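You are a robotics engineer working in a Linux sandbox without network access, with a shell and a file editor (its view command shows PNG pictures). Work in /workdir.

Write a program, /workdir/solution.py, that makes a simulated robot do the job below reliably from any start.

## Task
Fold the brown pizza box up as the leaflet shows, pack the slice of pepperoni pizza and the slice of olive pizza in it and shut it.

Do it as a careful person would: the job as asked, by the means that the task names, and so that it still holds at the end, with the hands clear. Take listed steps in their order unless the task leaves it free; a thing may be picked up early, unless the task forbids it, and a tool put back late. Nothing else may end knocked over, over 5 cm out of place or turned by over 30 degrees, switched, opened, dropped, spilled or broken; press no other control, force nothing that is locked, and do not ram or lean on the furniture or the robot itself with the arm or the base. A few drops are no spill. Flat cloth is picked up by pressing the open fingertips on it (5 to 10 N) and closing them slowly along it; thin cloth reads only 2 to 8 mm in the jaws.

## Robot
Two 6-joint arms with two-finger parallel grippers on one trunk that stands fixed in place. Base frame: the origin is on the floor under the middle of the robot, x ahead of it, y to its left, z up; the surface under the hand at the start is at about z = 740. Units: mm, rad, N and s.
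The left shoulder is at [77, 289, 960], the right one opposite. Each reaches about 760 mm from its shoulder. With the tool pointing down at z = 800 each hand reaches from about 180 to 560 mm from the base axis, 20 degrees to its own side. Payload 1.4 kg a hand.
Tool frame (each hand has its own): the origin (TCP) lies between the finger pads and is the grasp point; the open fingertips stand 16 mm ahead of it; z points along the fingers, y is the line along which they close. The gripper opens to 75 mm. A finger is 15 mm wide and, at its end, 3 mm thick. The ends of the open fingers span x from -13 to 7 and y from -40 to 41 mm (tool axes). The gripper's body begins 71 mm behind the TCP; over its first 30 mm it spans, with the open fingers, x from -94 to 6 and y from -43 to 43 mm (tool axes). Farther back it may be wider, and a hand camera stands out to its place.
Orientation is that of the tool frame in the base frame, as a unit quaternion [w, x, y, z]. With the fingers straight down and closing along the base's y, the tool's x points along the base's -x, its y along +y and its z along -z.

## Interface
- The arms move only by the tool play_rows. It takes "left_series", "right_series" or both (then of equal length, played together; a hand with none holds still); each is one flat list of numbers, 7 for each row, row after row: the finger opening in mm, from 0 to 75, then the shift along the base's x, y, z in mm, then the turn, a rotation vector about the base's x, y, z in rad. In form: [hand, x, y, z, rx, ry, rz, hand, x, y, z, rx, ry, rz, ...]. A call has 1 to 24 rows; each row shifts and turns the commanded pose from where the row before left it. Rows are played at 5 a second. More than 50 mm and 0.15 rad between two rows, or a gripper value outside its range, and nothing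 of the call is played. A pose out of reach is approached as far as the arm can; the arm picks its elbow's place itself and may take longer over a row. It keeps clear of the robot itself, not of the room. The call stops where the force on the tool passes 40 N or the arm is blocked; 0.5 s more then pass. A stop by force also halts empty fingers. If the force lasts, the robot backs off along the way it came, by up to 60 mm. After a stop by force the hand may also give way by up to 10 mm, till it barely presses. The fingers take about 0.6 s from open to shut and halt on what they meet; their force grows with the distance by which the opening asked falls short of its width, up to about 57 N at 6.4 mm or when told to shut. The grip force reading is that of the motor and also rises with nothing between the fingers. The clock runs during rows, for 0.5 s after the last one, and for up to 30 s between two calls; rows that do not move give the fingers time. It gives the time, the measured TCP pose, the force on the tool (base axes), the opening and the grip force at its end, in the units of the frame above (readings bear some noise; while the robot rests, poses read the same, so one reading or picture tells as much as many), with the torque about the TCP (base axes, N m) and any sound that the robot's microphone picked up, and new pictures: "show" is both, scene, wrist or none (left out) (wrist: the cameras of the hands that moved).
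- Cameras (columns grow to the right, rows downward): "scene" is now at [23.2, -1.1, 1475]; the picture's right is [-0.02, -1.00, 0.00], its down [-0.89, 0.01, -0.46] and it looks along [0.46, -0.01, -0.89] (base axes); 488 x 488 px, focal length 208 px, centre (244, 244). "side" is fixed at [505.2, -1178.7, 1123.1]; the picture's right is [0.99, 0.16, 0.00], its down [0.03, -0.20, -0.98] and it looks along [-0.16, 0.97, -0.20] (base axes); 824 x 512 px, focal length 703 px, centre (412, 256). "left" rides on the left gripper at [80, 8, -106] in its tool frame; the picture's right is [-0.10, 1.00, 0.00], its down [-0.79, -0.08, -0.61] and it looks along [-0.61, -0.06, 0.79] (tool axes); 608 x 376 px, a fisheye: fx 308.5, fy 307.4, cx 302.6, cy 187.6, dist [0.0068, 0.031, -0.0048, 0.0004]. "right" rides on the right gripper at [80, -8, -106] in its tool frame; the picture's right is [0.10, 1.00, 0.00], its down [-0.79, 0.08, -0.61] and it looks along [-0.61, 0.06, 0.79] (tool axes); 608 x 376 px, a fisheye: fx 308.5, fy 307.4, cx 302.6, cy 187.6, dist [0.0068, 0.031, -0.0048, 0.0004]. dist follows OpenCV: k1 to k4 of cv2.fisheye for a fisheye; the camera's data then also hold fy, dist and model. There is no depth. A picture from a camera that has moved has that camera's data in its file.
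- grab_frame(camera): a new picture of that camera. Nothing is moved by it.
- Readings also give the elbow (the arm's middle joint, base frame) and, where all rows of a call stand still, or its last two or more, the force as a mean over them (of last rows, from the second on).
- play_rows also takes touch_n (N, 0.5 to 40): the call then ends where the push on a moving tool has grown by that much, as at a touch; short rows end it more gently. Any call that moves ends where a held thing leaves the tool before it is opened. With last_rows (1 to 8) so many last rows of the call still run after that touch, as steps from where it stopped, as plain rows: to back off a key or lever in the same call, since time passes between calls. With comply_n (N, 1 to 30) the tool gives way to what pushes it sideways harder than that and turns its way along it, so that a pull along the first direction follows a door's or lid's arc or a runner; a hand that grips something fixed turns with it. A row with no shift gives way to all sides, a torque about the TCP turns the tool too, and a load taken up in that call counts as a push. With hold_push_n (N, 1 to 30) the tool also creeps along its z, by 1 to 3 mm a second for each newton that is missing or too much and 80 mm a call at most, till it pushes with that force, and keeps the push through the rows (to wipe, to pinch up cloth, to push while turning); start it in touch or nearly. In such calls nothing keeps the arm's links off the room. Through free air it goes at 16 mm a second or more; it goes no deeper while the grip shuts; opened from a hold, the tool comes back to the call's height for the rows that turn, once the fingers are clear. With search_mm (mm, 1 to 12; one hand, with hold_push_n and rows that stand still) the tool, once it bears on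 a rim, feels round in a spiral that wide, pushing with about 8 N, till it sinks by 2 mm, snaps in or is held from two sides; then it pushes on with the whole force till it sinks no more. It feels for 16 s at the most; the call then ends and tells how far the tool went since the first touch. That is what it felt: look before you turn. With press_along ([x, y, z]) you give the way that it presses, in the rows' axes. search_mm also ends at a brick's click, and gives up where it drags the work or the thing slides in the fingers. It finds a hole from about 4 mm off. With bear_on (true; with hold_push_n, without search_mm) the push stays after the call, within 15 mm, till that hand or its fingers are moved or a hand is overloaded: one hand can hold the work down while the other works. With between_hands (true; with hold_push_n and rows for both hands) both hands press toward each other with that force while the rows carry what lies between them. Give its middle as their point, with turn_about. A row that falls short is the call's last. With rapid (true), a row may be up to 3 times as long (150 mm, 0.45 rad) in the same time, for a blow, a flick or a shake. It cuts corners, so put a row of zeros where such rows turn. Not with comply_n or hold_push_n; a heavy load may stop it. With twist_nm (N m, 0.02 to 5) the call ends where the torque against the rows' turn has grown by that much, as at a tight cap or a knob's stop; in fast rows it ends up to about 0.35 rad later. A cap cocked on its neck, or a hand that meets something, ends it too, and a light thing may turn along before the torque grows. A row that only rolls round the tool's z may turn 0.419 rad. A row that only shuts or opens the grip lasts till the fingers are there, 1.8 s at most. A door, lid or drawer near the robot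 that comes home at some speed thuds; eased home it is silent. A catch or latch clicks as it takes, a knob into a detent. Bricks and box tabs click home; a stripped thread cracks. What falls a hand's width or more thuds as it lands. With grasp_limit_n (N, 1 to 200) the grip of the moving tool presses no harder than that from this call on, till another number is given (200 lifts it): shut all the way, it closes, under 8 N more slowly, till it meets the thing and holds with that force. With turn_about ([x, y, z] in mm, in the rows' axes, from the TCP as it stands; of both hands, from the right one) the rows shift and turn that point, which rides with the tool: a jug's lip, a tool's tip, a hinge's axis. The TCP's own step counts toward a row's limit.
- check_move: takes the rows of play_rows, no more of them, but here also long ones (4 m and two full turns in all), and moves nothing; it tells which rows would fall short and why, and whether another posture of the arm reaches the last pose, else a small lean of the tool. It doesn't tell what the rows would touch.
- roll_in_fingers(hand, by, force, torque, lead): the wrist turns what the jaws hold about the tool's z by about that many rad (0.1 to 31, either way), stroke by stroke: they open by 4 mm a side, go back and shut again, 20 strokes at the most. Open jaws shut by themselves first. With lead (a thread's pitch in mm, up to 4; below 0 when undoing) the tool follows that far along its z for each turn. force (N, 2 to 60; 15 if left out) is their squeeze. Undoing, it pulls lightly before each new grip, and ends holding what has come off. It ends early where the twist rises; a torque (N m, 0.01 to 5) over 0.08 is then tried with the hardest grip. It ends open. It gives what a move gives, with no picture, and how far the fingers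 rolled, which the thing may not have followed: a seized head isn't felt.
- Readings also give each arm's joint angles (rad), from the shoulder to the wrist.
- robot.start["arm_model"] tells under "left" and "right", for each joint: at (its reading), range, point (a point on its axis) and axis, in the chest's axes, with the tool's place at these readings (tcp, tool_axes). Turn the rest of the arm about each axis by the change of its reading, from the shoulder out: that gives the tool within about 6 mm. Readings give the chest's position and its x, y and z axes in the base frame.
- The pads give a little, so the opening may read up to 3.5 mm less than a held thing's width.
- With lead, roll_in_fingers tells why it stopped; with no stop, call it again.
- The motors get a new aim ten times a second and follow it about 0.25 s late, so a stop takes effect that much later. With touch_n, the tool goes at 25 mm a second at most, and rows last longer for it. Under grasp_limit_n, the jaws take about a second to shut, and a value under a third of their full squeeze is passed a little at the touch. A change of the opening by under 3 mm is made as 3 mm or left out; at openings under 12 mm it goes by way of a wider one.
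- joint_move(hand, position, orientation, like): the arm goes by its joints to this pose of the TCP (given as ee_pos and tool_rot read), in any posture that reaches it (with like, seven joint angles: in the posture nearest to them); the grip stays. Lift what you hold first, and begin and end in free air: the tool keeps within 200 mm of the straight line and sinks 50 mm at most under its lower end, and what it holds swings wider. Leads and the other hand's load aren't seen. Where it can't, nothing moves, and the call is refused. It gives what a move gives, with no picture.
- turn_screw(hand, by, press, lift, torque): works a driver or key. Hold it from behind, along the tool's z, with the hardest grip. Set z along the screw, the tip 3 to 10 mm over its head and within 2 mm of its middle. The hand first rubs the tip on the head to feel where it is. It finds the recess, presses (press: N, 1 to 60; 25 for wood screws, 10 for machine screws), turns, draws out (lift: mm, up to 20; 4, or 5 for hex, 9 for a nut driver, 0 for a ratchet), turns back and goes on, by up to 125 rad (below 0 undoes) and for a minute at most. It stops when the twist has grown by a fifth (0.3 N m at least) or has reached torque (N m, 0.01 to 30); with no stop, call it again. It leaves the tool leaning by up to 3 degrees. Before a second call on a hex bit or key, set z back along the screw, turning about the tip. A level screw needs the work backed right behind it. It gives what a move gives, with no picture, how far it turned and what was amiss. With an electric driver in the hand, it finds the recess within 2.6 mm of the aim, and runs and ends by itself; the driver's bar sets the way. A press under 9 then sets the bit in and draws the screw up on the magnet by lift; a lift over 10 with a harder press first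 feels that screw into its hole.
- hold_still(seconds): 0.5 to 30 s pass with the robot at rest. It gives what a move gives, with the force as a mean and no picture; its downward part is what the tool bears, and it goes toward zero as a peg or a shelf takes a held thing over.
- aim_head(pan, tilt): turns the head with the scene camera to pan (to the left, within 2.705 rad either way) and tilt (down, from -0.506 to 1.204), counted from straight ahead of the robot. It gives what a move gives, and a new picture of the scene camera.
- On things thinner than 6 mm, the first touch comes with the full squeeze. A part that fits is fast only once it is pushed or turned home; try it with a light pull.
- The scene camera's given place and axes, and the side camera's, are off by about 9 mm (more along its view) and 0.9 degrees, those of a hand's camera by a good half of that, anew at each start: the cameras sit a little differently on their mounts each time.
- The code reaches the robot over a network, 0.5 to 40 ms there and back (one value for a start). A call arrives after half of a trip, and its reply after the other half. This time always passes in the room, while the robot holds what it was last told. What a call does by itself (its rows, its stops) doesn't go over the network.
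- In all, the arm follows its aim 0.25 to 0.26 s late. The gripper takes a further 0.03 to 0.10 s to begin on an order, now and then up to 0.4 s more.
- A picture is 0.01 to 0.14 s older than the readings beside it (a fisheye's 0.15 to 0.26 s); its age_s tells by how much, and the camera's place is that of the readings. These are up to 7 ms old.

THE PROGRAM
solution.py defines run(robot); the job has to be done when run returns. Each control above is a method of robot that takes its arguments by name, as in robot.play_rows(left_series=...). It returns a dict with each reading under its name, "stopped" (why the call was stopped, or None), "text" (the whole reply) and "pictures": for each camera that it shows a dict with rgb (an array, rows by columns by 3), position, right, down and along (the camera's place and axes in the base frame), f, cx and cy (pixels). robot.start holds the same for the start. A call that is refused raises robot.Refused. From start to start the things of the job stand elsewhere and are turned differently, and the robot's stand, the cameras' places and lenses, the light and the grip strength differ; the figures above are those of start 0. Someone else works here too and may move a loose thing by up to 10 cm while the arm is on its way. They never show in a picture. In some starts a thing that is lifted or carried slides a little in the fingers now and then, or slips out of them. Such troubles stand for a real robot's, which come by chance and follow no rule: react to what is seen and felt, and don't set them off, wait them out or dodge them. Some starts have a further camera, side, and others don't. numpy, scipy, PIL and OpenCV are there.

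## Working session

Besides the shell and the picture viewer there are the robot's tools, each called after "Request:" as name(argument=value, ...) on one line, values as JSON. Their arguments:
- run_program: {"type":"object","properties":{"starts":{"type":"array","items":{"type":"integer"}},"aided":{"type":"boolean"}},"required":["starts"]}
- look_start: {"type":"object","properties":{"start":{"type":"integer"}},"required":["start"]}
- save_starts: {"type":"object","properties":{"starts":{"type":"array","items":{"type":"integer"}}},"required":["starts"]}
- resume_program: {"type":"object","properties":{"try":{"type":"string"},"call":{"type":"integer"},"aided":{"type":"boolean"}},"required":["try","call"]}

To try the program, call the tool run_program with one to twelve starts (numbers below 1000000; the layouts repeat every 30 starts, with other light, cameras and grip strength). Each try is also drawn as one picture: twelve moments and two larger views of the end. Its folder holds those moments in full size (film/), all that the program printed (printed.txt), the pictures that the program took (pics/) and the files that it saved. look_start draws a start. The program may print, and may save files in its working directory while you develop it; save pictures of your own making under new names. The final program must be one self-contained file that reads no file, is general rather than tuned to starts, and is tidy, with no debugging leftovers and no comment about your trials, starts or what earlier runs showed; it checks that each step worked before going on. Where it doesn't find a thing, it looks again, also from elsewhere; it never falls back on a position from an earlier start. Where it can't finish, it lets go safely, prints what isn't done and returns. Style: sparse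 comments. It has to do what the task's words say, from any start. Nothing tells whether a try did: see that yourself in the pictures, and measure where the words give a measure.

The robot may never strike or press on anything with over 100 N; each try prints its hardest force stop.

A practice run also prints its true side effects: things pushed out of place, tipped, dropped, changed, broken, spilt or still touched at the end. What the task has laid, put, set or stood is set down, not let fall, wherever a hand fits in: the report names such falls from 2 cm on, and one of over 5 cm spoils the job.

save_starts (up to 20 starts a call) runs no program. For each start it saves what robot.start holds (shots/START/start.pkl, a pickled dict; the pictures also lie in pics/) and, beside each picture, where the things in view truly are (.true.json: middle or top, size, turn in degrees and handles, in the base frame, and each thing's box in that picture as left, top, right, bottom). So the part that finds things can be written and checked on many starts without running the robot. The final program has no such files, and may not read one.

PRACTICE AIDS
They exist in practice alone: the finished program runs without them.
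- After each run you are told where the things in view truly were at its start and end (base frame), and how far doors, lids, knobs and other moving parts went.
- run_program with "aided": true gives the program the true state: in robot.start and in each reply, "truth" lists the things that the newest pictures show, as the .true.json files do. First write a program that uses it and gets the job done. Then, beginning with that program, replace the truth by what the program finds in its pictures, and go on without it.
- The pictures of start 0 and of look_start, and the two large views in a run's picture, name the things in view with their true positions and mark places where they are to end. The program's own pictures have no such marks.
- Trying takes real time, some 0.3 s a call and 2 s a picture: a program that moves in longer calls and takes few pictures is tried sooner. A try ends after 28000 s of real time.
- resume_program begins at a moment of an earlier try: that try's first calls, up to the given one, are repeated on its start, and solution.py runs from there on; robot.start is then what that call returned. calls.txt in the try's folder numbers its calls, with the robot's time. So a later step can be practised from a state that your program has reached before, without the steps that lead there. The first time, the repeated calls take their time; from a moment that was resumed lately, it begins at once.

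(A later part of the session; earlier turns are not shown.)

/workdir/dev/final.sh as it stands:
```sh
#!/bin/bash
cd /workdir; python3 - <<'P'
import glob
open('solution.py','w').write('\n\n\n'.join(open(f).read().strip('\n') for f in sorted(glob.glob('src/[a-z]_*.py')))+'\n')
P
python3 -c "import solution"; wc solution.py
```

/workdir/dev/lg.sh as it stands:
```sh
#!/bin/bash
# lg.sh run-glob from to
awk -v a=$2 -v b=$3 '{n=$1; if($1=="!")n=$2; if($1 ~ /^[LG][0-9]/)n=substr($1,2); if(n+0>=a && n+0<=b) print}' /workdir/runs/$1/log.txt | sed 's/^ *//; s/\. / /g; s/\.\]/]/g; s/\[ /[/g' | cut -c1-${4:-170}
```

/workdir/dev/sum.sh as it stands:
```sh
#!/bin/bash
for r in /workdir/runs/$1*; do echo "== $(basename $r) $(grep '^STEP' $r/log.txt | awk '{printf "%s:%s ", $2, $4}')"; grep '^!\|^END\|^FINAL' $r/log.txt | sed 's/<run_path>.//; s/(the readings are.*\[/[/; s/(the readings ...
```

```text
truly, at the start (base frame, mm): brown pizza box middle [370.0, 255.0, 741.0], turned 7.0 degrees; slice of pepperoni pizza middle [356.0, -63.0, 761.0], turned -170.0 degrees; brown pizza box inside top [370.0, 257.0, 743.0], turned 7.0 degrees; slice of olive pizza middle [456.0, -25.0, 761.0], turned 12.0 degrees; brown pizza box left side middle [261.0, 241.0, 741.0], turned to 0.0 degrees (shut 90.0, open 0.0); brown pizza box back wall middle [356.0, 370.0, 741.0], turned to -0.0 degrees (shut 90.0, open 0.0); brown pizza box left back ear middle [246.0, 356.0, 741.0], turned to 0.0 degrees (shut 90.0, open 0.0); brown pizza box front wall middle [385.0, 140.0, 741.0], turned to -0.0 degrees (shut 90.0, open 0.0); brown pizza box right side middle [480.0, 269.0, 741.0], turned to 0.0 degrees (shut 90.0, open 0.0); brown pizza box left front ear middle [275.0, 125.0, 741.0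], turned to -0.0 degrees (shut 90.0, open 0.0); brown pizza box wall top middle [388.0, 113.0, 741.0], turned to -0.0 degrees (shut 90.0, open 0.0); brown pizza box right back ear middle [466.0, 383.0, 741.0], turned to 0.0 degrees (shut 90.0, open 0.0); brown pizza box inner wall middle [392.0, 86.0, 741.0], turned to 0.0 degrees (shut 90.0, open 0.0); brown pizza box right front ear middle [495.0, 152.0, 741.0], turned to -0.0 degrees (shut 90.0, open 0.0); brown pizza box lid middle [342.0, 480.0, 741.0], turned to 0.0 degrees (shut 90.0, open 0.0); brown pizza box left lid wing middle [242.0, 470.0, 741.0], turned to 0.0 degrees (shut 90.0, open 0.0)
truly, at the end (base frame, mm): brown pizza box middle [342.0, 174.0, 741.0], turned 8.0 degrees; slice of pepperoni pizza middle [343.0, 143.0, 752.0], turned 69.0 degrees; brown pizza box inside top [342.0, 176.0, 743.0], turned 8.0 degrees; slice of olive pizza middle [382.0, 193.0, 752.0], turned 39.0 degrees; brown pizza box left back ear middle [271.0, 254.0, 766.0], turned to 89.4 degrees (shut 90.0, open 0.0); brown pizza box back wall middle [330.0, 266.0, 766.0], turned to 87.5 degrees (shut 90.0, open 0.0); brown pizza box right back ear middle [389.0, 270.0, 766.0], turned to 89.4 degrees (shut 90.0, open 0.0); brown pizza box lid middle [341.0, 181.0, 786.0], turned to 94.7 degrees (shut 90.0, open 0.0); brown pizza box left lid wing middle [261.0, 168.0, 767.0], turned to 93.1 degrees (shut 90.0, open 0.0); brown pizza box left side middle [256.0, 163.0, 766.0], turned to 89.6 degrees (shut 90.0, open 0.0); brown pizza box right lid wing middle [423.0, 190.0, 767.0], turned to 90.3 degrees (shut 90.0, open 0.0); brown pizza box right side middle [428.0, 186.0, 766.0], turned to 89.8 degrees (shut 90.0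, open 0.0); pizza box leaflet middle [645.0, 423.0, 873.0], turned -83.0 degrees
truly, parts that move: brown pizza box left side turns from 90 (shut) to 0 (open) degrees: 0 at the start, 0 to 136.9 on the way, 89.6 at the end; brown pizza box back wall turns from 90 (shut) to 0 (open) degrees: -0 at the start, -1.2 to 90.5 on the way, 87.5 at the end; brown pizza box left back ear turns from 90 (shut) to 0 (open) degrees: 0 at the start, -4.5 to 171.8 on the way, 89.4 at the end; brown pizza box front wall turns from 90 (shut) to 0 (open) degrees: -0 at the start, -0 to 91.1 on the way, 89.4 at the end; brown pizza box right side turns from 90 (shut) to 0 (open) degrees: 0 at the start, 0 to 138.4 on the way, 89.8 at the end; brown pizza box left front ear turns from 90 (shut) to 0 (open) degrees: -0 at the start, -4.5 to 172 on the way, 89.6 at the end; brown pizza box wall top turns from 90 (shut) to 0 (open) degrees: -0 at the start, -0.2 to 98.1 on the way, 90 at the end; brown pizza box right back ear turns from 90 (shut) to 0 (open) degrees: 0 at the start, -7 to 172 on the way, 89.4 at the end

start 286: the program ran to its end; ended at 1540 s after 659 calls; force stops 0; side effects: none; picture: runs/126_start286/film.png
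truly, at the start (base frame, mm): brown pizza box middle [448.0, 253.0, 741.0], turned 43.0 degrees; slice of pepperoni pizza middle [639.0, -82.0, 761.0], turned 34.0 degrees; brown pizza box inside top [447.0, 254.0, 743.0], turned 43.0 degrees; slice of olive pizza middle [563.0, -157.0, 761.0], turned -144.0 degrees; brown pizza box left side middle [367.0, 178.0, 741.0], turned to 0.0 degrees (shut 90.0, open 0.0); brown pizza box left back ear middle [289.0, 262.0, 741.0], turned to 0.0 degrees (shut 90.0, open 0.0); brown pizza box left front ear middle [447.0, 92.0, 741.0], turned to -0.0 degrees (shut 90.0, open 0.0); brown pizza box back wall middle [369.0, 338.0, 741.0], turned to -0.0 degrees (shut 90.0, open 0.0); brown pizza box left lid wing middle [218.0, 353.0, 741.0], turned to 0.0 degrees (shut 90.0, open 0.0); brown pizza box front wall middle [527.0, 168.0, 741.0], turned to -0.0 degrees (shut 90.0, open 0.0); brown pizza box lid middle [294.0, 419.0, 741.0], turned to -0.0 degrees (shut 90.0, open 0.0); brown pizza box wall top middle [546.0, 148.0, 741.0], turned to -0.0 degrees (shut 90.0, open 0.0); brown pizza box inner wall middle [564.0, 128.0, 741.0], turned to 0.0 degrees (shut 90.0, open 0.0); brown pizza box right side middle [529.0, 328.0, 741.0], turned to -0.0 degrees (shut 90.0, open 0.0); brown pizza box right back ear middle [451.0, 413.0, 741.0], turned to 0.0 degrees (shut 90.0, open 0.0); brown pizza box right lid wing middle [366.0, 490.0, 741.0], turned to 0.0 degrees (shut 90.0, open 0.0)
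truly, at the end (base frame, mm): brown pizza box middle [403.0, 142.0, 741.0], turned 5.0 degrees; slice of pepperoni pizza middle [447.0, 132.0, 752.0], turned 154.0 degrees; brown pizza box inside top [403.0, 143.0, 743.0], turned 5.0 degrees; slice of olive pizza middle [365.0, 142.0, 752.0], turned -26.0 degrees; brown pizza box left back ear middle [337.0, 225.0, 766.0], turned to 89.5 degrees (shut 90.0, open 0.0); brown pizza box back wall middle [396.0, 234.0, 766.0], turned to 87.5 degrees (shut 90.0, open 0.0); brown pizza box right back ear middle [455.0, 235.0, 765.0], turned to 89.4 degrees (shut 90.0, open 0.0); brown pizza box left lid wing middle [322.0, 139.0, 767.0], turned to 93.4 degrees (shut 90.0, open 0.0); brown pizza box left side middle [317.0, 134.0, 766.0], turned to 89.6 degrees (shut 90.0, open 0.0); brown pizza box lid middle [403.0, 149.0, 786.0], turned to 94.7 degrees (shut 90.0, open 0.0)
truly, parts that move: brown pizza box left side turns from 90 (shut) to 0 (open) degrees: 0 at the start, 0 to 137.6 on the way, 89.6 at the end; brown pizza box left back ear turns from 90 (shut) to 0 (open) degrees: 0 at the start, -4.4 to 172 on the way, 89.5 at the end; brown pizza box left front ear turns from 90 (shut) to 0 (open) degrees: -0 at the start, -4.4 to 172 on the way, 89.6 at the end; brown pizza box back wall turns from 90 (shut) to 0 (open) degrees: -0 at the start, -1.2 to 90.5 on the way, 87.5 at the end; brown pizza box left lid wing turns from 90 (shut) to 0 (open) degrees: 0 at the start, 0 to 172 on the way, 93.4 at the end; brown pizza box front wall turns from 90 (shut) to 0 (open) degrees: -0 at the start, -0.2 to 91.4 on the way, 89.4 at the end; brown pizza box lid turns from 90 (shut) to 0 (open) degrees: -0 at the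 start, -7.3 to 94.7 on the way, 94.7 at the end; brown pizza box wall top turns from 90 (shut) to 0 (open) degrees: -0 at the start, -0.3 to 98.1 on the way, 90 at the end

start 287: the program ran to its end; ended at 1876 s after 847 calls; force stops 2, the hardest at 40 N; side effects: none; picture: runs/126_start287/film.png
truly, at the start (base frame, mm): brown pizza box middle [309.0, 186.0, 741.0], turned -5.0 degrees; slice of pepperoni pizza middle [401.0, -115.0, 761.0], turned 64.0 degrees; brown pizza box inside top [309.0, 188.0, 743.0], turned -5.0 degrees; slice of olive pizza middle [374.0, -219.0, 761.0], turned -114.0 degrees; brown pizza box front wall middle [299.0, 71.0, 741.0], turned to -0.0 degrees (shut 90.0, open 0.0); brown pizza box wall top middle [297.0, 43.0, 741.0], turned to -0.0 degrees (shut 90.0, open 0.0); brown pizza box left side middle [199.0, 196.0, 741.0], turned to 0.0 degrees (shut 90.0, open 0.0); brown pizza box right side middle [420.0, 176.0, 741.0], turned to 0.0 degrees (shut 90.0, open 0.0); brown pizza box left front ear middle [189.0, 79.0, 741.0], turned to -0.0 degrees (shut 90.0, open 0.0); brown pizza box inner wall middle [294.0, 16.0, 741.0], turned to 0.0 degrees (shut 90.0, open 0.0); brown pizza box right front ear middle [409.0, 59.0, 741.0], turned to -0.0 degrees (shut 90.0, open 0.0); brown pizza box back wall middle [319.0, 301.0, 741.0], turned to -0.0 degrees (shut 90.0, open 0.0); brown pizza box left back ear middle [209.0, 310.0, 741.0], turned to 0.0 degrees (shut 90.0, open 0.0); brown pizza box right back ear middle [429.0, 291.0, 741.0], turned to 0.0 degrees (shut 90.0, open 0.0); brown pizza box lid middle [329.0, 411.0, 741.0], turned to 0.0 degrees (shut 90.0, open 0.0); brown pizza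 box left lid wing middle [229.0, 423.0, 741.0], turned to 0.0 degrees (shut 90.0, open 0.0)
truly, at the end (base frame, mm): brown pizza box middle [306.0, 77.0, 741.0], turned 6.0 degrees; slice of pepperoni pizza middle [309.0, 39.0, 752.0], turned 65.0 degrees; brown pizza box inside top [306.0, 79.0, 743.0], turned 6.0 degrees; slice of olive pizza middle [343.0, 90.0, 752.0], turned 37.0 degrees; brown pizza box back wall middle [296.0, 170.0, 766.0], turned to 87.5 degrees (shut 90.0, open 0.0); brown pizza box left back ear middle [237.0, 159.0, 766.0], turned to 89.4 degrees (shut 90.0, open 0.0); brown pizza box right back ear middle [356.0, 171.0, 765.0], turned to 89.4 degrees (shut 90.0, open 0.0); wooden serving board middle [388.0, -167.0, 746.0], turned 164.0 degrees
truly, parts that move: brown pizza box front wall turns from 90 (shut) to 0 (open) degrees: -0 at the start, -0.2 to 91 on the way, 89.4 at the end; brown pizza box wall top turns from 90 (shut) to 0 (open) degrees: -0 at the start, -0.3 to 98.3 on the way, 89.6 at the end; brown pizza box left side turns from 90 (shut) to 0 (open) degrees: 0 at the start, 0 to 137.5 on the way, 89.6 at the end; brown pizza box right side turns from 90 (shut) to 0 (open) degrees: 0 at the start, 0 to 137 on the way, 90 at the end; brown pizza box left front ear turns from 90 (shut) to 0 (open) degrees: -0 at the start, -5.5 to 172 on the way, 89.6 at the end; brown pizza box inner wall turns from 90 (shut) to 0 (open) degrees: 0 at the start, 0 to 101.9 on the way, 89.5 at the end; brown pizza box right front ear turns from 90 (shut) to 0 (open) degrees: -0 at the start, -4.8 to 166.9 on the way, 89.6 at the end; brown pizza box back wall turns from 90 (shut) to 0 (open) degrees: -0 at the start, -0.9 to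 90.5 on the way, 87.5 at the end
```

```bash
cd /workdir; dev/sum.sh 126 150 14 | grep -v "^FINAL" | cut -c1-150 | sed 's/^\(== [0-9a-z_]*\).*/\1/'; grep -h FINAL runs/126_start28[07]/log.txt
```

```text
== 126_start276
END done 743 1675.5
== 126_start277
END done 725 1669.4
== 126_start278
! 93 row 22 (left hand): F at 40 N 
! 95 FAILED row 22 (left hand): the force on the to raise_side:2841 crease:2192 stroke:2246 play:2919 play:1183
! 383 MOVED leaflet [574.2 282.1  -0.1] [566.6 263.3  -0.1]
! 588 right hand out of reach, approached as far as the arm can row 1 (row 1: the arm would meet the robot's body; short by 15.0 mm and 0.0 rad)
! 591 right hand out of reach, approached as far as the arm can row 6 (row 6: the arm would meet the robot's body; short by 4.0 mm and 0.0 rad)
! 594 right hand out of reach, approached as far as the arm can row 9 (row 9: the arm would meet the robot's body; short by 4.0 mm and 0.0 rad)
! 597 right hand out of reach, approached as far as the arm can row 15 (row 15: the arm would meet the robot's body; short by 8.0 mm and 0.017 rad)
! 599 FAILED right hand out of reach, approached as far as the  raise_back:2445 hold_down:2262 play:2919 play:1183
! 600 right hand out of reach, approached as far as the arm can row 3 (row 3: the arm would meet the robot's body; short by 16.0 mm and 0.0 rad)
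! 603 right hand out of reach, approached as far as the arm can row 9 (row 9: the arm would meet the robot's body; short by 13.0 mm and 0.0 rad)
! 721 FAILED row 4 (right hand): the held thing left pack:2559 serve:2601 take:2643 check_hold:2587 play:2919 play:1183
END done 857 1746.7
== 126_start279
! 470 row 21 (left hand): F at 40 N 
! 472 FAILED row 21 (left hand): the force on the to crease:2192 stroke:2232 play:2919 play:1183
! 523 row 23 (left hand): F at 40 N 
! 525 FAILED row 23 (left hand): the force on the to crease:2192 stroke:2232 play:2919 play:1183
END done 871 1952.2
== 126_start280
! 648 FAILED the slice hangs loose pack:2559 serve:2601 take:2643 check_hold:2594
! 744 FAILED the fingers missed the slice pack:2559 serve:2601 take:2640
END done 842 1782.0
== 126_start281
! 64 row 16 (left hand): F at 40 N 
! 66 FAILED row 16 (left hand): the force on the to raise_side:2841 crease:2192 stroke:2232 play:2919 play:1183
! 279 MOVED leaflet [604.9 260.3  -0.2] [606.4 241.6  -0.1]
! 668 FAILED the slice hangs loose pack:2559 serve:2601 take:2643 check_hold:2594
! 705 FAILED the slice hangs loose pack:2559 serve:2601 take:2643 check_hold:2594
END done 818 1668.2
== 126_start282
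! 792 FAILED the slice hangs loose pack:2559 serve:2601 take:2643 check_hold:2594
! 831 FAILED row 4 (right hand): the held thing left pack:2559 serve:2608 look:1995 glance:1990 box_picture:1980 still_picture:1975 play:2919 play:118
END done 930 2054.2
== 126_start283
END done 718 1598.8
== 126_start284
! 179 row 24 (left hand): F at 40 N 
! 181 FAILED row 24 (left hand): the force on the to raise_side:2841 crease:2192 stroke:2246 play:2919 play:1183
! 415 MOVED leaflet [668.4 288.4   0.1] [658.9 288.2   0.1]
! 699 FAILED row 5 (right hand): the held thing left pack:2559 serve:2607 ferry:2955 ferry:2650 play:2919 play:1183
END done 798 1683.0
== 126_start285
! 693 FAILED the slice has moved pack:2559 serve:2601 take:2625 sight:2575
END done 853 1772.4
== 126_start286
END done 658 1540.1
== 126_start287
! 77 row 13 (left hand): F at 40 N 
! 79 FAILED row 13 (left hand): the force on the to raise_side:2841 crease:2192 stroke:2232 play:2919 play:1183
! 99 row 18 (left hand): F at 40 N 
! 101 FAILED row 18 (left hand): the force on the to raise_side:2841 crease:2192 stroke:2232 play:2919 play:1183
! 694 FAILED the slice hangs loose pack:2559 serve:2601 take:2643 check_hold:2594
END done 846 1876.1
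FINAL s+=90 fe+=90 be+=90 s-=88 fe-=90 be-=90 front=90 top=90 inner=89 w+=90 w-=94 flap=86 back=88 lid=94
FINAL s+=90 fe+=90 be+=89 s-=88 fe-=90 be-=89 front=90 top=90 inner=90 w+=90 w-=94 flap=85 back=88 lid=95
```

```bash
cd /workdir && sed -n 251,342p src/g_job.py; for a in "281 61 65" "287 74 78" "287 96 100" "279 467 471" "278 90 94" "284 176 180"; do set -- $a; echo == $1; dev/lg.sh 126_start$1 $2 $3 | grep -v "^L\|^!" | cut -c1-130; done; echo; dev/lg.sh 126_start282 824 832 | cut -c1-140
```

```text
    def crease(self, hinge, length, top, enough):
        arm, way = self.prepare(Creaser.ways(hinge))
        self.visit(arm, way.pose(0, 75, 22, 75))
        angles = []
        for _ in range(9):
            views = way.views()
            marks, _ = self.planner.rate(arm, views, self.box.place)
            self.move(arm, views[marks.argmax()].pose, step=15)
            self.look(arm, *{hinge} - self.box.fixed)
            angle = self.box.angle(hinge)
            if angle > enough:
                return True
            in_vain = sum(angle < earlier + 1.5 for earlier in angles)
            if in_vain > 2:
                raise Failed("the crease doesn't take")
            if self.planner.rate(arm, [way], self.box.place)[0][0] < -30 - way.cost:
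                break
            angles.append(angle)
            firm = in_vain == 1 and angle < 5
            angle *= angle > (20 if in_vain else 12)
            reached = self.stroke(arm, way, length, angle, top, firm)
            self.box.expect(hinge, 0.58 * (reached - 16), 12)
            self.box.loosen(4)
        return False

    def stroke(self, arm, way, length, angle, top, firm):
        """Roll the panel up by its gripped edge or, once it is steep, sweep it over."""
        def put(*where, rows=1, step=30, **forces):
            self.move(arm, way.pose(*where, **forces), rows=rows, step=step)

        out, up = length * upward(angle)[1:]
        back, start, lean = min(70 - out, 44 if top < 160 else 48), 5.5 if angle < 4 else 1, 0
        put(start, 75, back, 62)
        put(start, 75, back, 16, step=10)
        self.settle(arm)
        put(start, 75, back, 7, step=6)
        put(start, 75, back, 5 if angle < 4 else 3, press=18, share=0, rows=3)
        width, reached = back + out, angle
        if angle < 30:
            for i, opening in enumerate(np.arange(72, width - 17, -3)):
                put(start * max(0.4, 1 - i / 11), max(opening, width - 2), back - min(i + 1, 2),
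                    opening=opening, press=18, share=0, rows=1 + (opening < width + 4))
            self.play(grasp_limit_n=9)
            width, back = arm.width, np.clip(arm.width + 1 - out, back - 10, back + 5)
        elif angle < 45:
            put(0, width, back, press=23, rows=3)
            self.play(grasp_limit_n=9)
        if angle < 45:
            harder = firm * np.clip(27 - arm.force[2], 0, 12)
            put(0, width, back, opening=width - 9, press=23 + harder, pull=2 + harder / 4,
                rows=1 + 5 * firm)
            arm.wait(3)
            while lean < 31 and reached < 100:
                reached += 3
                _, x, z = back * Y + length * upward(reached)
                width = np.sqrt(max(x * x + z * z - up * up, 100))
                lean = deg(np.arctan2(z, x) - np.arctan2(up, width))
                extra = np.interp(lean, [14, 28], [harder, 0])
                put(-lean, width - 1, back, opening=width - 8 - harder / 3, press=23 + extra,
                    roll=min(270, lean * 15), pull=3 + extra / 4, rows=1 + (firm and lean < 14))
            self.play(grasp_limit_n=float(16 + harder / 3) if angle < 20 else 11)
        if reached - lean > 36 and back > 33:
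            top = top if back > 43 else min(top, 132)
            for reached in (*np.arange(reached + 8, top, 8), top):
                reach = min(0.62 * length, 0.545 * back / np.sin(rad(max(reached, 92) - 33)))
                touch = back * Y + reach * upward(reached)
                _, x, z = touch - 2 * upward(reached + 90) - CARD / 2 * Z
                over = reached > 115
                lean = min(33, lean + 8, deg(np.arctan2(z, x)) if over else 33)
                width = max((np.hypot(x, z) - 2) * over,
                            (back * Y + length * upward(reached)) @ upward(lean))
                put(-lean, min(width, 75), back, press=np.interp(reached, [130, 170], [23, 18]),
                    roll=np.interp(reached, [100, 160], [250, -60]), pull=3)
            arm.wait(2)
            self.play(grasp_limit_n=14)
            put(-lean, arm.width, back, press=11, rows=2)
            put(-25, back + 5, back, press=13, roll=100, rows=6)
            put(-12, 72, back, press=12, rows=3)
        arm.line(opening=75, rows=3)
        arm.withdraw(22)
        put(0, 75, back, 66, step=15)
        return reached

    def hold_down(self, arm, way):
        self.visit(arm, way.pose(60))
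        self.clench(arm)
        self.move(arm, way.pose(16), step=15)
        self.move(arm, way.pose(5), step=5)
        self.move(arm, way.pose(1, 4), rows=4)
        self.move(arm, way.pose(0, 20))
        self.play()
        self.box.loosen(1.5)
== 281
62 stroke:2206 l[103 -1 10] lag[0.7 0.6 0.9] w75.0 g0.1 F[-1 1 -0] |  357 203 742 -28.0 0
63 stroke:2214 l[105 1 0] lag[-2.7 -0.9 -0.4] w55.7 g1.0 F[3 0 16] |  357 203 741 -28.0 0
64 stroke:2232 l[102 -2 13] lag[-1.8 1.5 4.3] w50.1 g0.0 F[-1 -0 1] | s+=7 355 205 741 -29.0 0
== 287
74 stroke:2206 l[102 -31 16] lag[0.7 0.1 -1.5] w74.5 g0.0 F[-1 -0 -1] |  303 186 741 -6.0 0
75 stroke:2206 l[103 -31 16] lag[0.2 0.4 -1.7] w74.5 g0.1 F[-1 1 1] |  303 186 741 -6.0 0
76 stroke:2214 l[95 -29 0] lag[5.3 -0.8 0.9] w69.5 g6.4 F[3 -1 17] |  302 186 741 -6.0 0
77 stroke:2232 l[95 -28 9] lag[-5.4 -2.3 9.7] w59.8 g1.5 F[0 0 3] | s+=37 300 187 741 -6.0 0
== 287
96 stroke:2206 l[99 0 12] lag[3.1 -0.4 0.9] w75.0 g0.0 F[1 -1 -0] |  327 176 742 -4.0 0
97 stroke:2206 l[101 -1 12] lag[0.6 0.9 1.7] w75.0 g0.0 F[2 -0 -1] |  327 176 742 -4.0 0
98 stroke:2214 l[96 -1 -1] lag[4.4 1 1.8] w69.7 g6.0 F[1 -0 16] |  327 176 741 -4.0 0
99 stroke:2232 l[94 1 12] lag[-5.1 -0.8 5.9] w55.7 g1.6 F[0 -1 4] | s+=33 320 177 741 -5.0 0
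== 279
468 stroke:2206 l[86 239 14] lag[1.2 -0.9 0 ] w75.0 g0.0 F[-0 -1 0] |  370 194 742 1.0 0
469 stroke:2214 l[81 238 -2] lag[5.1 0.3 3.3] w70.1 g9.2 F[3 0 15] | w+=21 370 194 742 1.0 0
470 stroke:2232 l[79 236 12] lag[-8.1 2 4.1] w52.5 g2.5 F[0 -1 5] | w+=52 be-=90 366 192 742 2.0 0
== 278
90 stroke:2206 l[86 1 14] lag[2.6 -0.7 -0.3] w74.7 g0.1 F[0 1 0] |  307 260 742 15.0 0
91 stroke:2206 l[88 0 12] lag[0.7 -0.1 1.7] w74.7 g0.0 F[-1 2 1] |  307 260 742 15.0 0
92 stroke:2206 l[89 -1 13] lag[0.2 0.5 0.3] w74.7 g0.0 F[-2 0 0] |  307 260 742 15.0 0
93 stroke:2246 l[68 0 16] lag[-5.5 -0.1 -6.7] w45.8 g0.8 F[1 -1 5] | s+=106 307 260 741 15.0 0
== 284
177 stroke:2206 l[-90 29 15] lag[1.6 0.7 -1.1] w74.2 g0.2 F[0 1 0] |  383 272 742 -21.0 0
178 stroke:2206 l[-88 31 14] lag[-0.6 -1 -0.1] w74.2 g0.0 F[-0 0 1] |  383 272 742 -21.0 0
179 stroke:2246 l[-88 30 17] lag[25.5 0.9 -8.2] w44.5 g0.6 F[0 -0 1] | s-=52 398 266 741 -22.0 0

824 nip:1251 r[4 -240 18] lag[3.7 4.5 1.9] w40.6 g5.2 F[0 -0 -2] |  327 93 741 -9.0 0
825 check_hold:2587 r[6 -238 35] lag[2 1.8 0.6] w40.6 g4.4 F[-0 -1 -1] |  327 93 741 -9.0 0 H32/1
826 sight:2572 r[5 -239 35] lag[2.7 2.6 0.6] w40.6 g4.5 F[0 -0 -1] |  327 93 741 -9.0 0 H32/1
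G827 pepperoni 0.92 of2 floor 33 tilt 1 moved [2.1 0.3 0.9] err [1.6  2.4 -0.3] 32.0 1
828 ferry:2650 r[7 -237 72] lag[3 3.8 1.1] w40.6 g4.6 F[-1 -1 -1] |  327 93 741 -9.0 0 H69/1
! 829 stopped in row 4 (right hand): the held thing left the tool; the commanded pose is now the measured one
829 serve:2608 r[12 -101 73] lag[3.1 119.1 -23.2] w11.8 g0.0 F[-1 -1 -0] |  327 93 741 -9.0 0
! 831 FAILED stopped in row 4 (right hand): the held thing left pack:2559 serve:2608 look:1995 glance:1990 box_picture:1980 still_picture:19
832 nip:1251 r[11 -100 73] lag[0 0 0] w0.0 g0.0 F[0 0 -0] |  327 93 741 -9.0 0
```

```bash
cd /workdir && export OMP_NUM_THREADS=1 && dev/final.sh && python3 dev/lint.py; diff old/final2.py solution.py; cp solution.py old/final3.py; cp -r src old/src_127; grep -n "#" solution.py | cut -c1-130; grep -n "open(\|pickle\|truth\|imwrite" solution.py; tail -12 solution.py
```

```text
  2876  15605 131593 solution.py
attrs never read []
{100: 0, 105: 0, 110: 0, 115: 0, 120: 0}
320c320,321
<         self.width, self.force = reply[self.side + "_width"], reply[self.side + "_force"]
---
>         self.width, self.force, self.squeeze = (
>             reply[f"{self.side}_{name}"] for name in ("width", "force", "grip_force"))
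2633c2634,2637
<         self.nip(arm)
---
>         for force in (2.4, 3.1, 3.8):
>             self.nip(arm, force)
>             if arm.squeeze > 2.7:
>                 break
87:    # Balls that cover the hand: place in the tool frame, radius, and the finger they ride on.
299:    # Joint offsets, joint gains, backlash, shift of the base, shift and turn of the camera.
454:# How a slice lies: its place, the height of its underside there, and its tilt or squash.
1907:        # The box trails the hand, so it needs more room on the way than at rest.
2632:        # Fingertips that drag on the board stop short of the slice.


def run(robot):
    job = Job(robot)
    steps = list(job.steps())
    while steps and job.achieve(*steps[0][1:]):
        del steps[0]
    job.finish()
    if steps:
        print("Not done:", "; ".join(dict.fromkeys(step[0] for step in steps)))
    else:
        print("The box is folded, packed and shut.")
```

Request:
run_program(starts=[288,289,290,291,292,293,294,295,296,297,298,299])

```text
start 288: the program ran to its end; ended at 1757 s after 800 calls; force stops 1, the hardest at 40 N; side effects: none; picture: runs/127_start288/film.png
truly, at the start (base frame, mm): brown pizza box middle [485.0, 266.0, 741.0], turned 3.0 degrees; slice of pepperoni pizza middle [534.0, -118.0, 761.0], turned 172.0 degrees; brown pizza box inside top [485.0, 268.0, 743.0], turned 3.0 degrees; slice of olive pizza middle [641.0, -112.0, 761.0], turned -6.0 degrees; brown pizza box left lid wing middle [374.0, 491.0, 741.0], turned to 0.0 degrees (shut 90.0, open 0.0); brown pizza box lid flap middle [470.0, 598.0, 741.0], turned to 0.0 degrees (shut 90.0, open 0.0); brown pizza box left back ear middle [370.0, 377.0, 741.0], turned to 0.0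 degrees (shut 90.0, open 0.0); brown pizza box lid middle [475.0, 493.0, 741.0], turned to 0.0 degrees (shut 90.0, open 0.0); brown pizza box back wall middle [480.0, 382.0, 741.0], turned to -0.0 degrees (shut 90.0, open 0.0); brown pizza box right lid wing middle [575.0, 500.0, 741.0], turned to 0.0 degrees (shut 90.0, open 0.0); brown pizza box left side middle [375.0, 262.0, 741.0], turned to 0.0 degrees (shut 90.0, open 0.0); brown pizza box right back ear middle [590.0, 387.0, 741.0], turned to 0.0 degrees (shut 90.0, open 0.0)
truly, at the end (base frame, mm): brown pizza box middle [389.0, 90.0, 741.0], turned 0.0 degrees; slice of pepperoni pizza middle [353.0, 77.0, 752.0], turned -149.0 degrees; brown pizza box inside top [389.0, 92.0, 743.0], turned 0.0 degrees; slice of olive pizza middle [426.0, 94.0, 752.0], turned 31.0 degrees; brown pizza box left back ear middle [330.0, 179.0, 766.0], turned to 89.4 degrees (shut 90.0, open 0.0); brown pizza box back wall middle [389.0, 183.0, 766.0], turned to 87.5 degrees (shut 90.0, open 0.0); brown pizza box right back ear middle [449.0, 178.0, 765.0], turned to 89.4 degrees (shut 90.0, open 0.0); brown pizza box left lid wing middle [308.0, 95.0, 767.0], turned to 92.5 degrees (shut 90.0, open 0.0); brown pizza box left side middle [302.0, 91.0, 766.0], turned to 89.6 degrees (shut 90.0, open 0.0)
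truly, parts that move: brown pizza box left lid wing turns from 90 (shut) to 0 (open) degrees: 0 at the start, 0 to 172 on the way, 92.5 at the end; brown pizza box lid flap turns from 90 (shut) to 0 (open) degrees: 0 at the start, 0 to 111.5 on the way, 85 at the end; brown pizza box left back ear turns from 90 (shut) to 0 (open) degrees: 0 at the start, -1.5 to 172 on the way, 89.4 at the end; brown pizza box lid turns from 90 (shut) to 0 (open) degrees: 0 at the start, -10.1 to 94.7 on the way, 94.7 at the end; brown pizza box back wall turns from 90 (shut) to 0 (open) degrees: -0 at the start, -0.4 to 90.5 on the way, 87.5 at the end; brown pizza box right lid wing turns from 90 (shut) to 0 (open) degrees: 0 at the start, 0 to 172 on the way, 89.6 at the end; brown pizza box left side turns from 90 (shut) to 0 (open) degrees: 0 at the start, 0 to 135.1 on the way, 89.6 at the end; brown pizza box right back ear turns from 90 (shut) to 0 (open) degrees: 0 at the start, -10.4 to 172 on the way, 89.4 at the end
Trouble: stopped in row 5 (left hand): the force on the tool passed its limit at 40 N (the readings are from after the stop); the commanded pose is now the measured one
The box is folded, packed and shut.

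start 289: the program ran to its end; ended at 1833 s after 874 calls; force stops 1, the hardest at 40 N; side effects: none; picture: runs/127_start289/film.png
truly, at the start (base frame, mm): brown pizza box middle [492.0, 319.0, 741.0], turned -15.0 degrees; slice of pepperoni pizza middle [543.0, -136.0, 761.0], turned -62.0 degrees; brown pizza box inside top [493.0, 321.0, 743.0], turned -15.0 degrees; slice of olive pizza middle [477.0, -52.0, 761.0], turned 120.0 degrees; brown pizza box left back ear middle [416.0, 459.0, 741.0], turned to 0.0 degrees (shut 90.0, open 0.0); brown pizza box left side middle [385.0, 348.0, 741.0], turned to 0.0 degrees (shut 90.0, open 0.0); brown pizza box left lid wing middle [455.0, 567.0, 741.0], turned to 0.0 degrees (shut 90.0, open 0.0); brown pizza box left front ear middle [355.0, 235.0, 741.0], turned to -0.0 degrees (shut 90.0, open 0.0); brown pizza box back wall middle [523.0, 431.0, 741.0], turned to -0.0 degrees (shut 90.0, open 0.0); brown pizza box lid middle [552.0, 537.0, 741.0], turned to 0.0 degrees (shut 90.0, open 0.0)
truly, at the end (base frame, mm): brown pizza box middle [388.0, 141.0, 741.0], turned -9.0 degrees; slice of pepperoni pizza middle [431.0, 142.0, 752.0], turned 22.0 degrees; brown pizza box inside top [388.0, 142.0, 743.0], turned -9.0 degrees; slice of olive pizza middle [353.0, 138.0, 752.0], turned -158.0 degrees; brown pizza box left back ear middle [343.0, 237.0, 766.0], turned to 89.4 degrees (shut 90.0, open 0.0); brown pizza box back wall middle [402.0, 232.0, 766.0], turned to 87.5 degrees (shut 90.0, open 0.0); brown pizza box left lid wing middle [309.0, 158.0, 767.0], turned to 92.1 degrees (shut 90.0, open 0.0); brown pizza box left side middle [303.0, 154.0, 766.0],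 turned to 89.6 degrees (shut 90.0, open 0.0); brown pizza box right back ear middle [460.0, 219.0, 765.0], turned to 89.4 degrees (shut 90.0, open 0.0); brown pizza box lid middle [389.0, 148.0, 786.0], turned to 94.7 degrees (shut 90.0, open 0.0)
truly, parts that move: brown pizza box left back ear turns from 90 (shut) to 0 (open) degrees: 0 at the start, 0 to 172 on the way, 89.4 at the end; brown pizza box left side turns from 90 (shut) to 0 (open) degrees: 0 at the start, 0 to 128.9 on the way, 89.6 at the end; brown pizza box left lid wing turns from 90 (shut) to 0 (open) degrees: 0 at the start, 0 to 172 on the way, 92.1 at the end; brown pizza box left front ear turns from 90 (shut) to 0 (open) degrees: -0 at the start, -0 to 172 on the way, 89.6 at the end; brown pizza box back wall turns from 90 (shut) to 0 (open) degrees: -0 at the start, -1.2 to 90.5 on the way, 87.5 at the end; brown pizza box lid turns from 90 (shut) to 0 (open) degrees: 0 at the start, -4.5 to 94.7 on the way, 94.7 at the end; brown pizza box front wall turns from 90 (shut) to 0 (open) degrees: -0 at the start, -0 to 91.1 on the way, 89.4 at the end; brown pizza box wall top turns from 90 (shut) to 0 (open) degrees: -0 at the start, -0.3 to 98.4 on the way, 90.2 at the end
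Trouble: stopped in row 16 (left hand): the force on the tool passed its limit at 40 N (the readings are from after the stop); the commanded pose is now the measured one
Trouble: the slice hangs loose
The box is folded, packed and shut.

start 290: the program ran to its end; ended at 1480 s after 685 calls; force stops 0; side effects: none; picture: runs/127_start290/film.png
truly, at the start (base frame, mm): brown pizza box middle [428.0, 278.0, 741.0], turned 24.0 degrees; slice of pepperoni pizza middle [538.0, -174.0, 761.0], turned -99.0 degrees; brown pizza box inside top [427.0, 280.0, 743.0], turned 24.0 degrees; slice of olive pizza middle [535.0, -67.0, 761.0], turned 83.0 degrees; brown pizza box left side middle [326.0, 233.0, 741.0], turned to 0.0 degrees (shut 90.0, open 0.0); brown pizza box left front ear middle [374.0, 126.0, 741.0], turned to -0.0 degrees (shut 90.0, open 0.0); brown pizza box left back ear middle [280.0, 339.0, 741.0], turned to 0.0 degrees (shut 90.0, open 0.0); brown pizza box front wall middle [474.0, 172.0, 741.0], turned to -0.0 degrees (shut 90.0, open 0.0); brown pizza box back wall middle [381.0, 384.0, 741.0], turned to -0.0 degrees (shut 90.0, open 0.0); brown pizza box wall top middle [485.0, 147.0, 741.0], turned to -0.0 degrees (shut 90.0, open 0.0); brown pizza box inner wall middle [496.0, 122.0, 741.0], turned to 0.0 degrees (shut 90.0, open 0.0); brown pizza box right side middle [529.0, 323.0, 741.0], turned to 0.0 degrees (shut 90.0, open 0.0); brown pizza box left lid wing middle [243.0, 447.0, 741.0], turned to 0.0 degrees (shut 90.0, open 0.0); brown pizza box right front ear middle [576.0, 215.0, 741.0], turned to -0.0 degrees (shut 90.0, open 0.0); brown pizza box right back ear middle [482.0, 428.0, 741.0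], turned to 0.0 degrees (shut 90.0, open 0.0); brown pizza box lid middle [336.0, 485.0, 741.0], turned to 0.0 degrees (shut 90.0, open 0.0)
truly, at the end (base frame, mm): brown pizza box middle [323.0, 117.0, 741.0], turned 8.0 degrees; slice of pepperoni pizza middle [326.0, 156.0, 752.0], turned -111.0 degrees; brown pizza box inside top [323.0, 119.0, 743.0], turned 8.0 degrees; slice of olive pizza middle [318.0, 78.0, 752.0], turned 69.0 degrees; brown pizza box back wall middle [310.0, 209.0, 766.0], turned to 87.5 degrees (shut 90.0, open 0.0); brown pizza box left back ear middle [252.0, 196.0, 766.0], turned to 89.5 degrees (shut 90.0, open 0.0); brown pizza box right back ear middle [370.0, 213.0, 765.0], turned to 89.4 degrees (shut 90.0, open 0.0); brown pizza box lid middle [322.0, 124.0, 786.0], turned to 94.7 degrees (shut 90.0, open 0.0); brown pizza box left lid wing middle [243.0, 110.0, 767.0], turned to 93.6 degrees (shut 90.0, open 0.0); brown pizza box left side middle [238.0, 105.0, 766.0], turned to 89.6 degrees (shut 90.0, open 0.0); brown pizza box right lid wing middle [404.0, 133.0, 767.0], turned to 90.0 degrees (shut 90.0, open 0.0); brown pizza box right side middle [409.0, 130.0, 766.0], turned to 90.0 degrees (shut 90.0, open 0.0)
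truly, parts that move: brown pizza box left side turns from 90 (shut) to 0 (open) degrees: 0 at the start, 0 to 134.5 on the way, 89.6 at the end; brown pizza box left front ear turns from 90 (shut) to 0 (open) degrees: -0 at the start, -0.6 to 172 on the way, 89.6 at the end; brown pizza box left back ear turns from 90 (shut) to 0 (open) degrees: 0 at the start, -0.6 to 172 on the way, 89.5 at the end; brown pizza box front wall turns from 90 (shut) to 0 (open) degrees: -0 at the start, -0.4 to 91.1 on the way, 89.4 at the end; brown pizza box back wall turns from 90 (shut) to 0 (open) degrees: -0 at the start, -0.3 to 90.5 on the way, 87.5 at the end; brown pizza box wall top turns from 90 (shut) to 0 (open) degrees: -0 at the start, -0.2 to 98.3 on the way, 89.5 at the end; brown pizza box inner wall turns from 90 (shut) to 0 (open) degrees: 0 at the start, 0 to 111.2 on the way, 89.7 at the end; brown pizza box right side turns from 90 (shut) to 0 (open) degrees: 0 at the start, 0 to 138 on the way, 90 at the end
The box is folded, packed and shut.

start 291: the program ran to its end; ended at 1636 s after 730 calls; force stops 0; side effects: none; picture: runs/127_start291/film.png
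truly, at the start (base frame, mm): brown pizza box middle [496.0, 246.0, 741.0], turned -15.0 degrees; slice of pepperoni pizza middle [424.0, -86.0, 761.0], turned 162.0 degrees; brown pizza box inside top [497.0, 248.0, 743.0], turned -15.0 degrees; slice of olive pizza middle [530.0, -100.0, 761.0], turned -16.0 degrees; brown pizza box left side middle [389.0, 275.0, 741.0], turned to 0.0 degrees (shut 90.0, open 0.0); brown pizza box left front ear middle [359.0, 161.0, 741.0], turned to -0.0 degrees (shut 90.0, open 0.0); brown pizza box left back ear middle [419.0, 386.0, 741.0], turned to 0.0 degrees (shut 90.0, open 0.0); brown pizza box front wall middle [467.0, 134.0, 741.0], turned to -0.0 degrees (shut 90.0, open 0.0); brown pizza box wall top middle [459.0, 108.0, 741.0], turned to -0.0 degrees (shut 90.0, open 0.0); brown pizza box inner wall middle [453.0, 82.0, 741.0], turned to 0.0 degrees (shut 90.0, open 0.0); brown pizza box back wall middle [526.0, 358.0, 741.0], turned to -0.0 degrees (shut 90.0, open 0.0); brown pizza box left lid wing middle [458.0, 494.0, 741.0], turned to 0.0 degrees (shut 90.0, open 0.0); brown pizza box right side middle [603.0, 218.0, 741.0], turned to 0.0 degrees (shut 90.0, open 0.0); brown pizza box right front ear middle [573.0, 104.0, 741.0], turned to -0.0 degrees (shut 90.0, open 0.0); brown pizza box lid middle [554.0, 465.0, 741.0], turned to 0.0 degrees (shut 90.0, open 0.0); brown pizza box right back ear middle [633.0, 329.0, 741.0], turned to 0.0 degrees (shut 90.0, open 0.0)
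truly, at the end (base frame, mm): brown pizza box middle [387.0, 110.0, 741.0], turned -4.0 degrees; slice of pepperoni pizza middle [352.0, 106.0, 752.0], turned -153.0 degrees; brown pizza box inside top [388.0, 112.0, 743.0], turned -4.0 degrees; slice of olive pizza middle [428.0, 116.0, 752.0], turned 27.0 degrees; brown pizza box left back ear middle [335.0, 203.0, 766.0], turned to 89.5 degrees (shut 90.0, open 0.0); brown pizza box back wall middle [394.0, 203.0, 766.0], turned to 87.5 degrees (shut 90.0, open 0.0); brown pizza box right back ear middle [454.0, 194.0, 766.0], turned to 89.5 degrees (shut 90.0, open 0.0); brown pizza box left lid wing middle [307.0, 121.0, 767.0], turned to 92.8 degrees (shut 90.0, open 0.0); brown pizza box left side middle [301.0, 117.0, 766.0], turned to 89.6 degrees (shut 90.0, open 0.0); brown pizza box lid middle [388.0, 117.0, 786.0], turned to 94.7 degrees (shut 90.0, open 0.0)
truly, parts that move: brown pizza box left side turns from 90 (shut) to 0 (open) degrees: 0 at the start, 0 to 138.2 on the way, 89.6 at the end; brown pizza box left front ear turns from 90 (shut) to 0 (open) degrees: -0 at the start, -6.7 to 172 on the way, 89.6 at the end; brown pizza box left back ear turns from 90 (shut) to 0 (open) degrees: 0 at the start, -6.6 to 172 on the way, 89.5 at the end; brown pizza box front wall turns from 90 (shut) to 0 (open) degrees: -0 at the start, -0.1 to 90.9 on the way, 89.4 at the end; brown pizza box wall top turns from 90 (shut) to 0 (open) degrees: -0 at the start, -0.3 to 98.4 on the way, 90 at the end; brown pizza box inner wall turns from 90 (shut) to 0 (open) degrees: 0 at the start, 0 to 108.9 on the way, 89.1 at the end; brown pizza box back wall turns from 90 (shut) to 0 (open) degrees: -0 at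 the start, -0.5 to 90.5 on the way, 87.5 at the end; brown pizza box left lid wing turns from 90 (shut) to 0 (open) degrees: 0 at the start, 0 to 172 on the way, 92.8 at the end
The box is folded, packed and shut.

start 292: the program ran to its end; ended at 1607 s after 717 calls; force stops 0; side effects: none; picture: runs/127_start292/film.png
truly, at the start (base frame, mm): brown pizza box middle [331.0, 124.0, 741.0], turned 3.0 degrees; slice of pepperoni pizza middle [505.0, -343.0, 761.0], turned -105.0 degrees; brown pizza box inside top [330.0, 125.0, 743.0], turned 3.0 degrees; slice of olive pizza middle [513.0, -236.0, 761.0], turned 77.0 degrees; brown pizza box left front ear middle [225.0, 1.0, 741.0], turned to -0.0 degrees (shut 90.0, open 0.0); brown pizza box front wall middle [336.0, 8.0, 741.0], turned to -0.0 degrees (shut 90.0, open 0.0); brown pizza box wall top middle [337.0, -19.0, 741.0], turned to -0.0 degrees (shut 90.0, open 0.0); brown pizza box inner wall middle [338.0, -46.0, 741.0], turned to 0.0 degrees (shut 90.0, open 0.0); brown pizza box left side middle [220.0, 119.0, 741.0], turned to 0.0 degrees (shut 90.0, open 0.0); brown pizza box right front ear middle [446.0, 11.0, 741.0], turned to -0.0 degrees (shut 90.0, open 0.0); brown pizza box right side middle [441.0, 129.0, 741.0], turned to 0.0 degrees (shut 90.0, open 0.0); brown pizza box left back ear middle [215.0, 234.0, 741.0], turned to 0.0 degrees (shut 90.0, open 0.0); brown pizza box back wall middle [325.0, 239.0, 741.0], turned to -0.0 degrees (shut 90.0, open 0.0); brown pizza box right back ear middle [436.0, 244.0, 741.0], turned to 0.0 degrees (shut 90.0, open 0.0); brown pizza box left lid wing middle [219.0, 348.0, 741.0], turned to 0.0 degrees (shut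 90.0, open 0.0); brown pizza box lid middle [320.0, 350.0, 741.0], turned to 0.0 degrees (shut 90.0, open 0.0)
truly, at the end (base frame, mm): brown pizza box middle [386.0, 108.0, 741.0], turned 6.0 degrees; slice of pepperoni pizza middle [337.0, 119.0, 752.0], turned -25.0 degrees; brown pizza box inside top [386.0, 109.0, 743.0], turned 6.0 degrees; slice of olive pizza middle [401.0, 64.0, 752.0], turned 63.0 degrees; brown pizza box left back ear middle [317.0, 189.0, 766.0], turned to 89.4 degrees (shut 90.0, open 0.0); brown pizza box back wall middle [376.0, 200.0, 766.0], turned to 87.5 degrees (shut 90.0, open 0.0); wooden serving board middle [509.0, -290.0, 746.0], turned -5.0 degrees; brown pizza box right back ear middle [435.0, 202.0, 765.0], turned to 89.5 degrees (shut 90.0, open 0.0)
truly, parts that move: brown pizza box left front ear turns from 90 (shut) to 0 (open) degrees: -0 at the start, -2.7 to 171.1 on the way, 89.6 at the end; brown pizza box front wall turns from 90 (shut) to 0 (open) degrees: -0 at the start, -0 to 91.3 on the way, 89.4 at the end; brown pizza box wall top turns from 90 (shut) to 0 (open) degrees: -0 at the start, -0.2 to 98.4 on the way, 91.2 at the end; brown pizza box inner wall turns from 90 (shut) to 0 (open) degrees: 0 at the start, 0 to 99.6 on the way, 87.9 at the end; brown pizza box left side turns from 90 (shut) to 0 (open) degrees: 0 at the start, 0 to 136.8 on the way, 89.6 at the end; brown pizza box right front ear turns from 90 (shut) to 0 (open) degrees: -0 at the start, -6.4 to 170.7 on the way, 89.6 at the end; brown pizza box right side turns from 90 (shut) to 0 (open) degrees: 0 at the start, 0 to 137.7 on the way, 90.5 at the end; brown pizza box left back ear turns from 90 (shut) to 0 (open) degrees: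 0 at the start, -2.7 to 172 on the way, 89.4 at the end
Trouble: the slice has moved
Trouble: stopped in row 16 (right hand): the held thing left the tool; the commanded pose is now the measured one
The box is folded, packed and shut.

start 293: the program ran to its end; ended at 1656 s after 750 calls; force stops 0; side effects: none; picture: runs/127_start293/film.png
truly, at the start (base frame, mm): brown pizza box middle [307.0, 163.0, 741.0], turned -5.0 degrees; slice of pepperoni pizza middle [392.0, -207.0, 761.0], turned -150.0 degrees; brown pizza box inside top [307.0, 165.0, 743.0], turned -5.0 degrees; slice of olive pizza middle [474.0, -137.0, 761.0], turned 32.0 degrees; brown pizza box back wall middle [316.0, 279.0, 741.0], turned to -0.0 degrees (shut 90.0, open 0.0); brown pizza box right side middle [417.0, 154.0, 741.0], turned to 0.0 degrees (shut 90.0, open 0.0); brown pizza box right back ear middle [426.0, 269.0, 741.0], turned to 0.0 degrees (shut 90.0, open 0.0); brown pizza box left side middle [196.0, 172.0, 741.0], turned to 0.0 degrees (shut 90.0, open 0.0); brown pizza box left back ear middle [206.0, 287.0, 741.0], turned to 0.0 degrees (shut 90.0, open 0.0); brown pizza box front wall middle [297.0, 48.0, 741.0], turned to -0.0 degrees (shut 90.0, open 0.0); brown pizza box lid middle [325.0, 389.0, 741.0], turned to 0.0 degrees (shut 90.0, open 0.0); brown pizza box right front ear middle [407.0, 37.0, 741.0], turned to -0.0 degrees (shut 90.0, open 0.0); brown pizza box wall top middle [295.0, 21.0, 741.0], turned to -0.0 degrees (shut 90.0, open 0.0); brown pizza box right lid wing middle [426.0, 384.0, 741.0], turned to 0.0 degrees (shut 90.0, open 0.0); brown pizza box left front ear middle [187.0, 55.0, 741.0], turned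 to -0.0 degrees (shut 90.0, open 0.0); brown pizza box left lid wing middle [225.0, 400.0, 741.0], turned to 0.0 degrees (shut 90.0, open 0.0)
truly, at the end (base frame, mm): brown pizza box middle [338.0, 123.0, 741.0], turned 2.0 degrees; slice of pepperoni pizza middle [376.0, 135.0, 752.0], turned 32.0 degrees; brown pizza box inside top [338.0, 125.0, 743.0], turned 2.0 degrees; slice of olive pizza middle [337.0, 85.0, 752.0], turned 64.0 degrees; brown pizza box left back ear middle [275.0, 210.0, 766.0], turned to 89.4 degrees (shut 90.0, open 0.0); brown pizza box back wall middle [335.0, 216.0, 766.0], turned to 87.5 degrees (shut 90.0, open 0.0); brown pizza box right back ear middle [395.0, 214.0, 766.0], turned to 89.5 degrees (shut 90.0, open 0.0); brown pizza box lid middle [338.0, 130.0, 786.0], turned to 94.7 degrees (shut 90.0, open 0.0); brown pizza box left lid wing middle [257.0, 125.0, 767.0], turned to 93.8 degrees (shut 90.0, open 0.0); brown pizza box left side middle [252.0, 120.0, 766.0], turned to 89.6 degrees (shut 90.0, open 0.0); wooden serving board middle [433.0, -172.0, 746.0], turned -50.0 degrees; brown pizza box right lid wing middle [420.0, 131.0, 767.0], turned to 90.2 degrees (shut 90.0, open 0.0)
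truly, parts that move: brown pizza box back wall turns from 90 (shut) to 0 (open) degrees: -0 at the start, -0.6 to 90.5 on the way, 87.5 at the end; brown pizza box right side turns from 90 (shut) to 0 (open) degrees: 0 at the start, 0 to 137.3 on the way, 89.6 at the end; brown pizza box right back ear turns from 90 (shut) to 0 (open) degrees: 0 at the start, -4.7 to 171.4 on the way, 89.5 at the end; brown pizza box left side turns from 90 (shut) to 0 (open) degrees: 0 at the start, 0 to 137.1 on the way, 89.6 at the end; brown pizza box left back ear turns from 90 (shut) to 0 (open) degrees: 0 at the start, -4.5 to 172 on the way, 89.4 at the end; brown pizza box front wall turns from 90 (shut) to 0 (open) degrees: -0 at the start, -0 to 91.2 on the way, 89.4 at the end; brown pizza box lid turns from 90 (shut) to 0 (open) degrees: 0 at the start, -5.5 to 94.7 on the way, 94.7 at the end; brown pizza box right front ear turns from 90 (shut) to 0 (open) degrees: -0 at the start, -4.7 to 171.1 on the way, 89.6 at the end
The box is folded, packed and shut.

start 294: the program ran to its end; ended at 1739 s after 816 calls; force stops 0; side effects: none; picture: runs/127_start294/film.png
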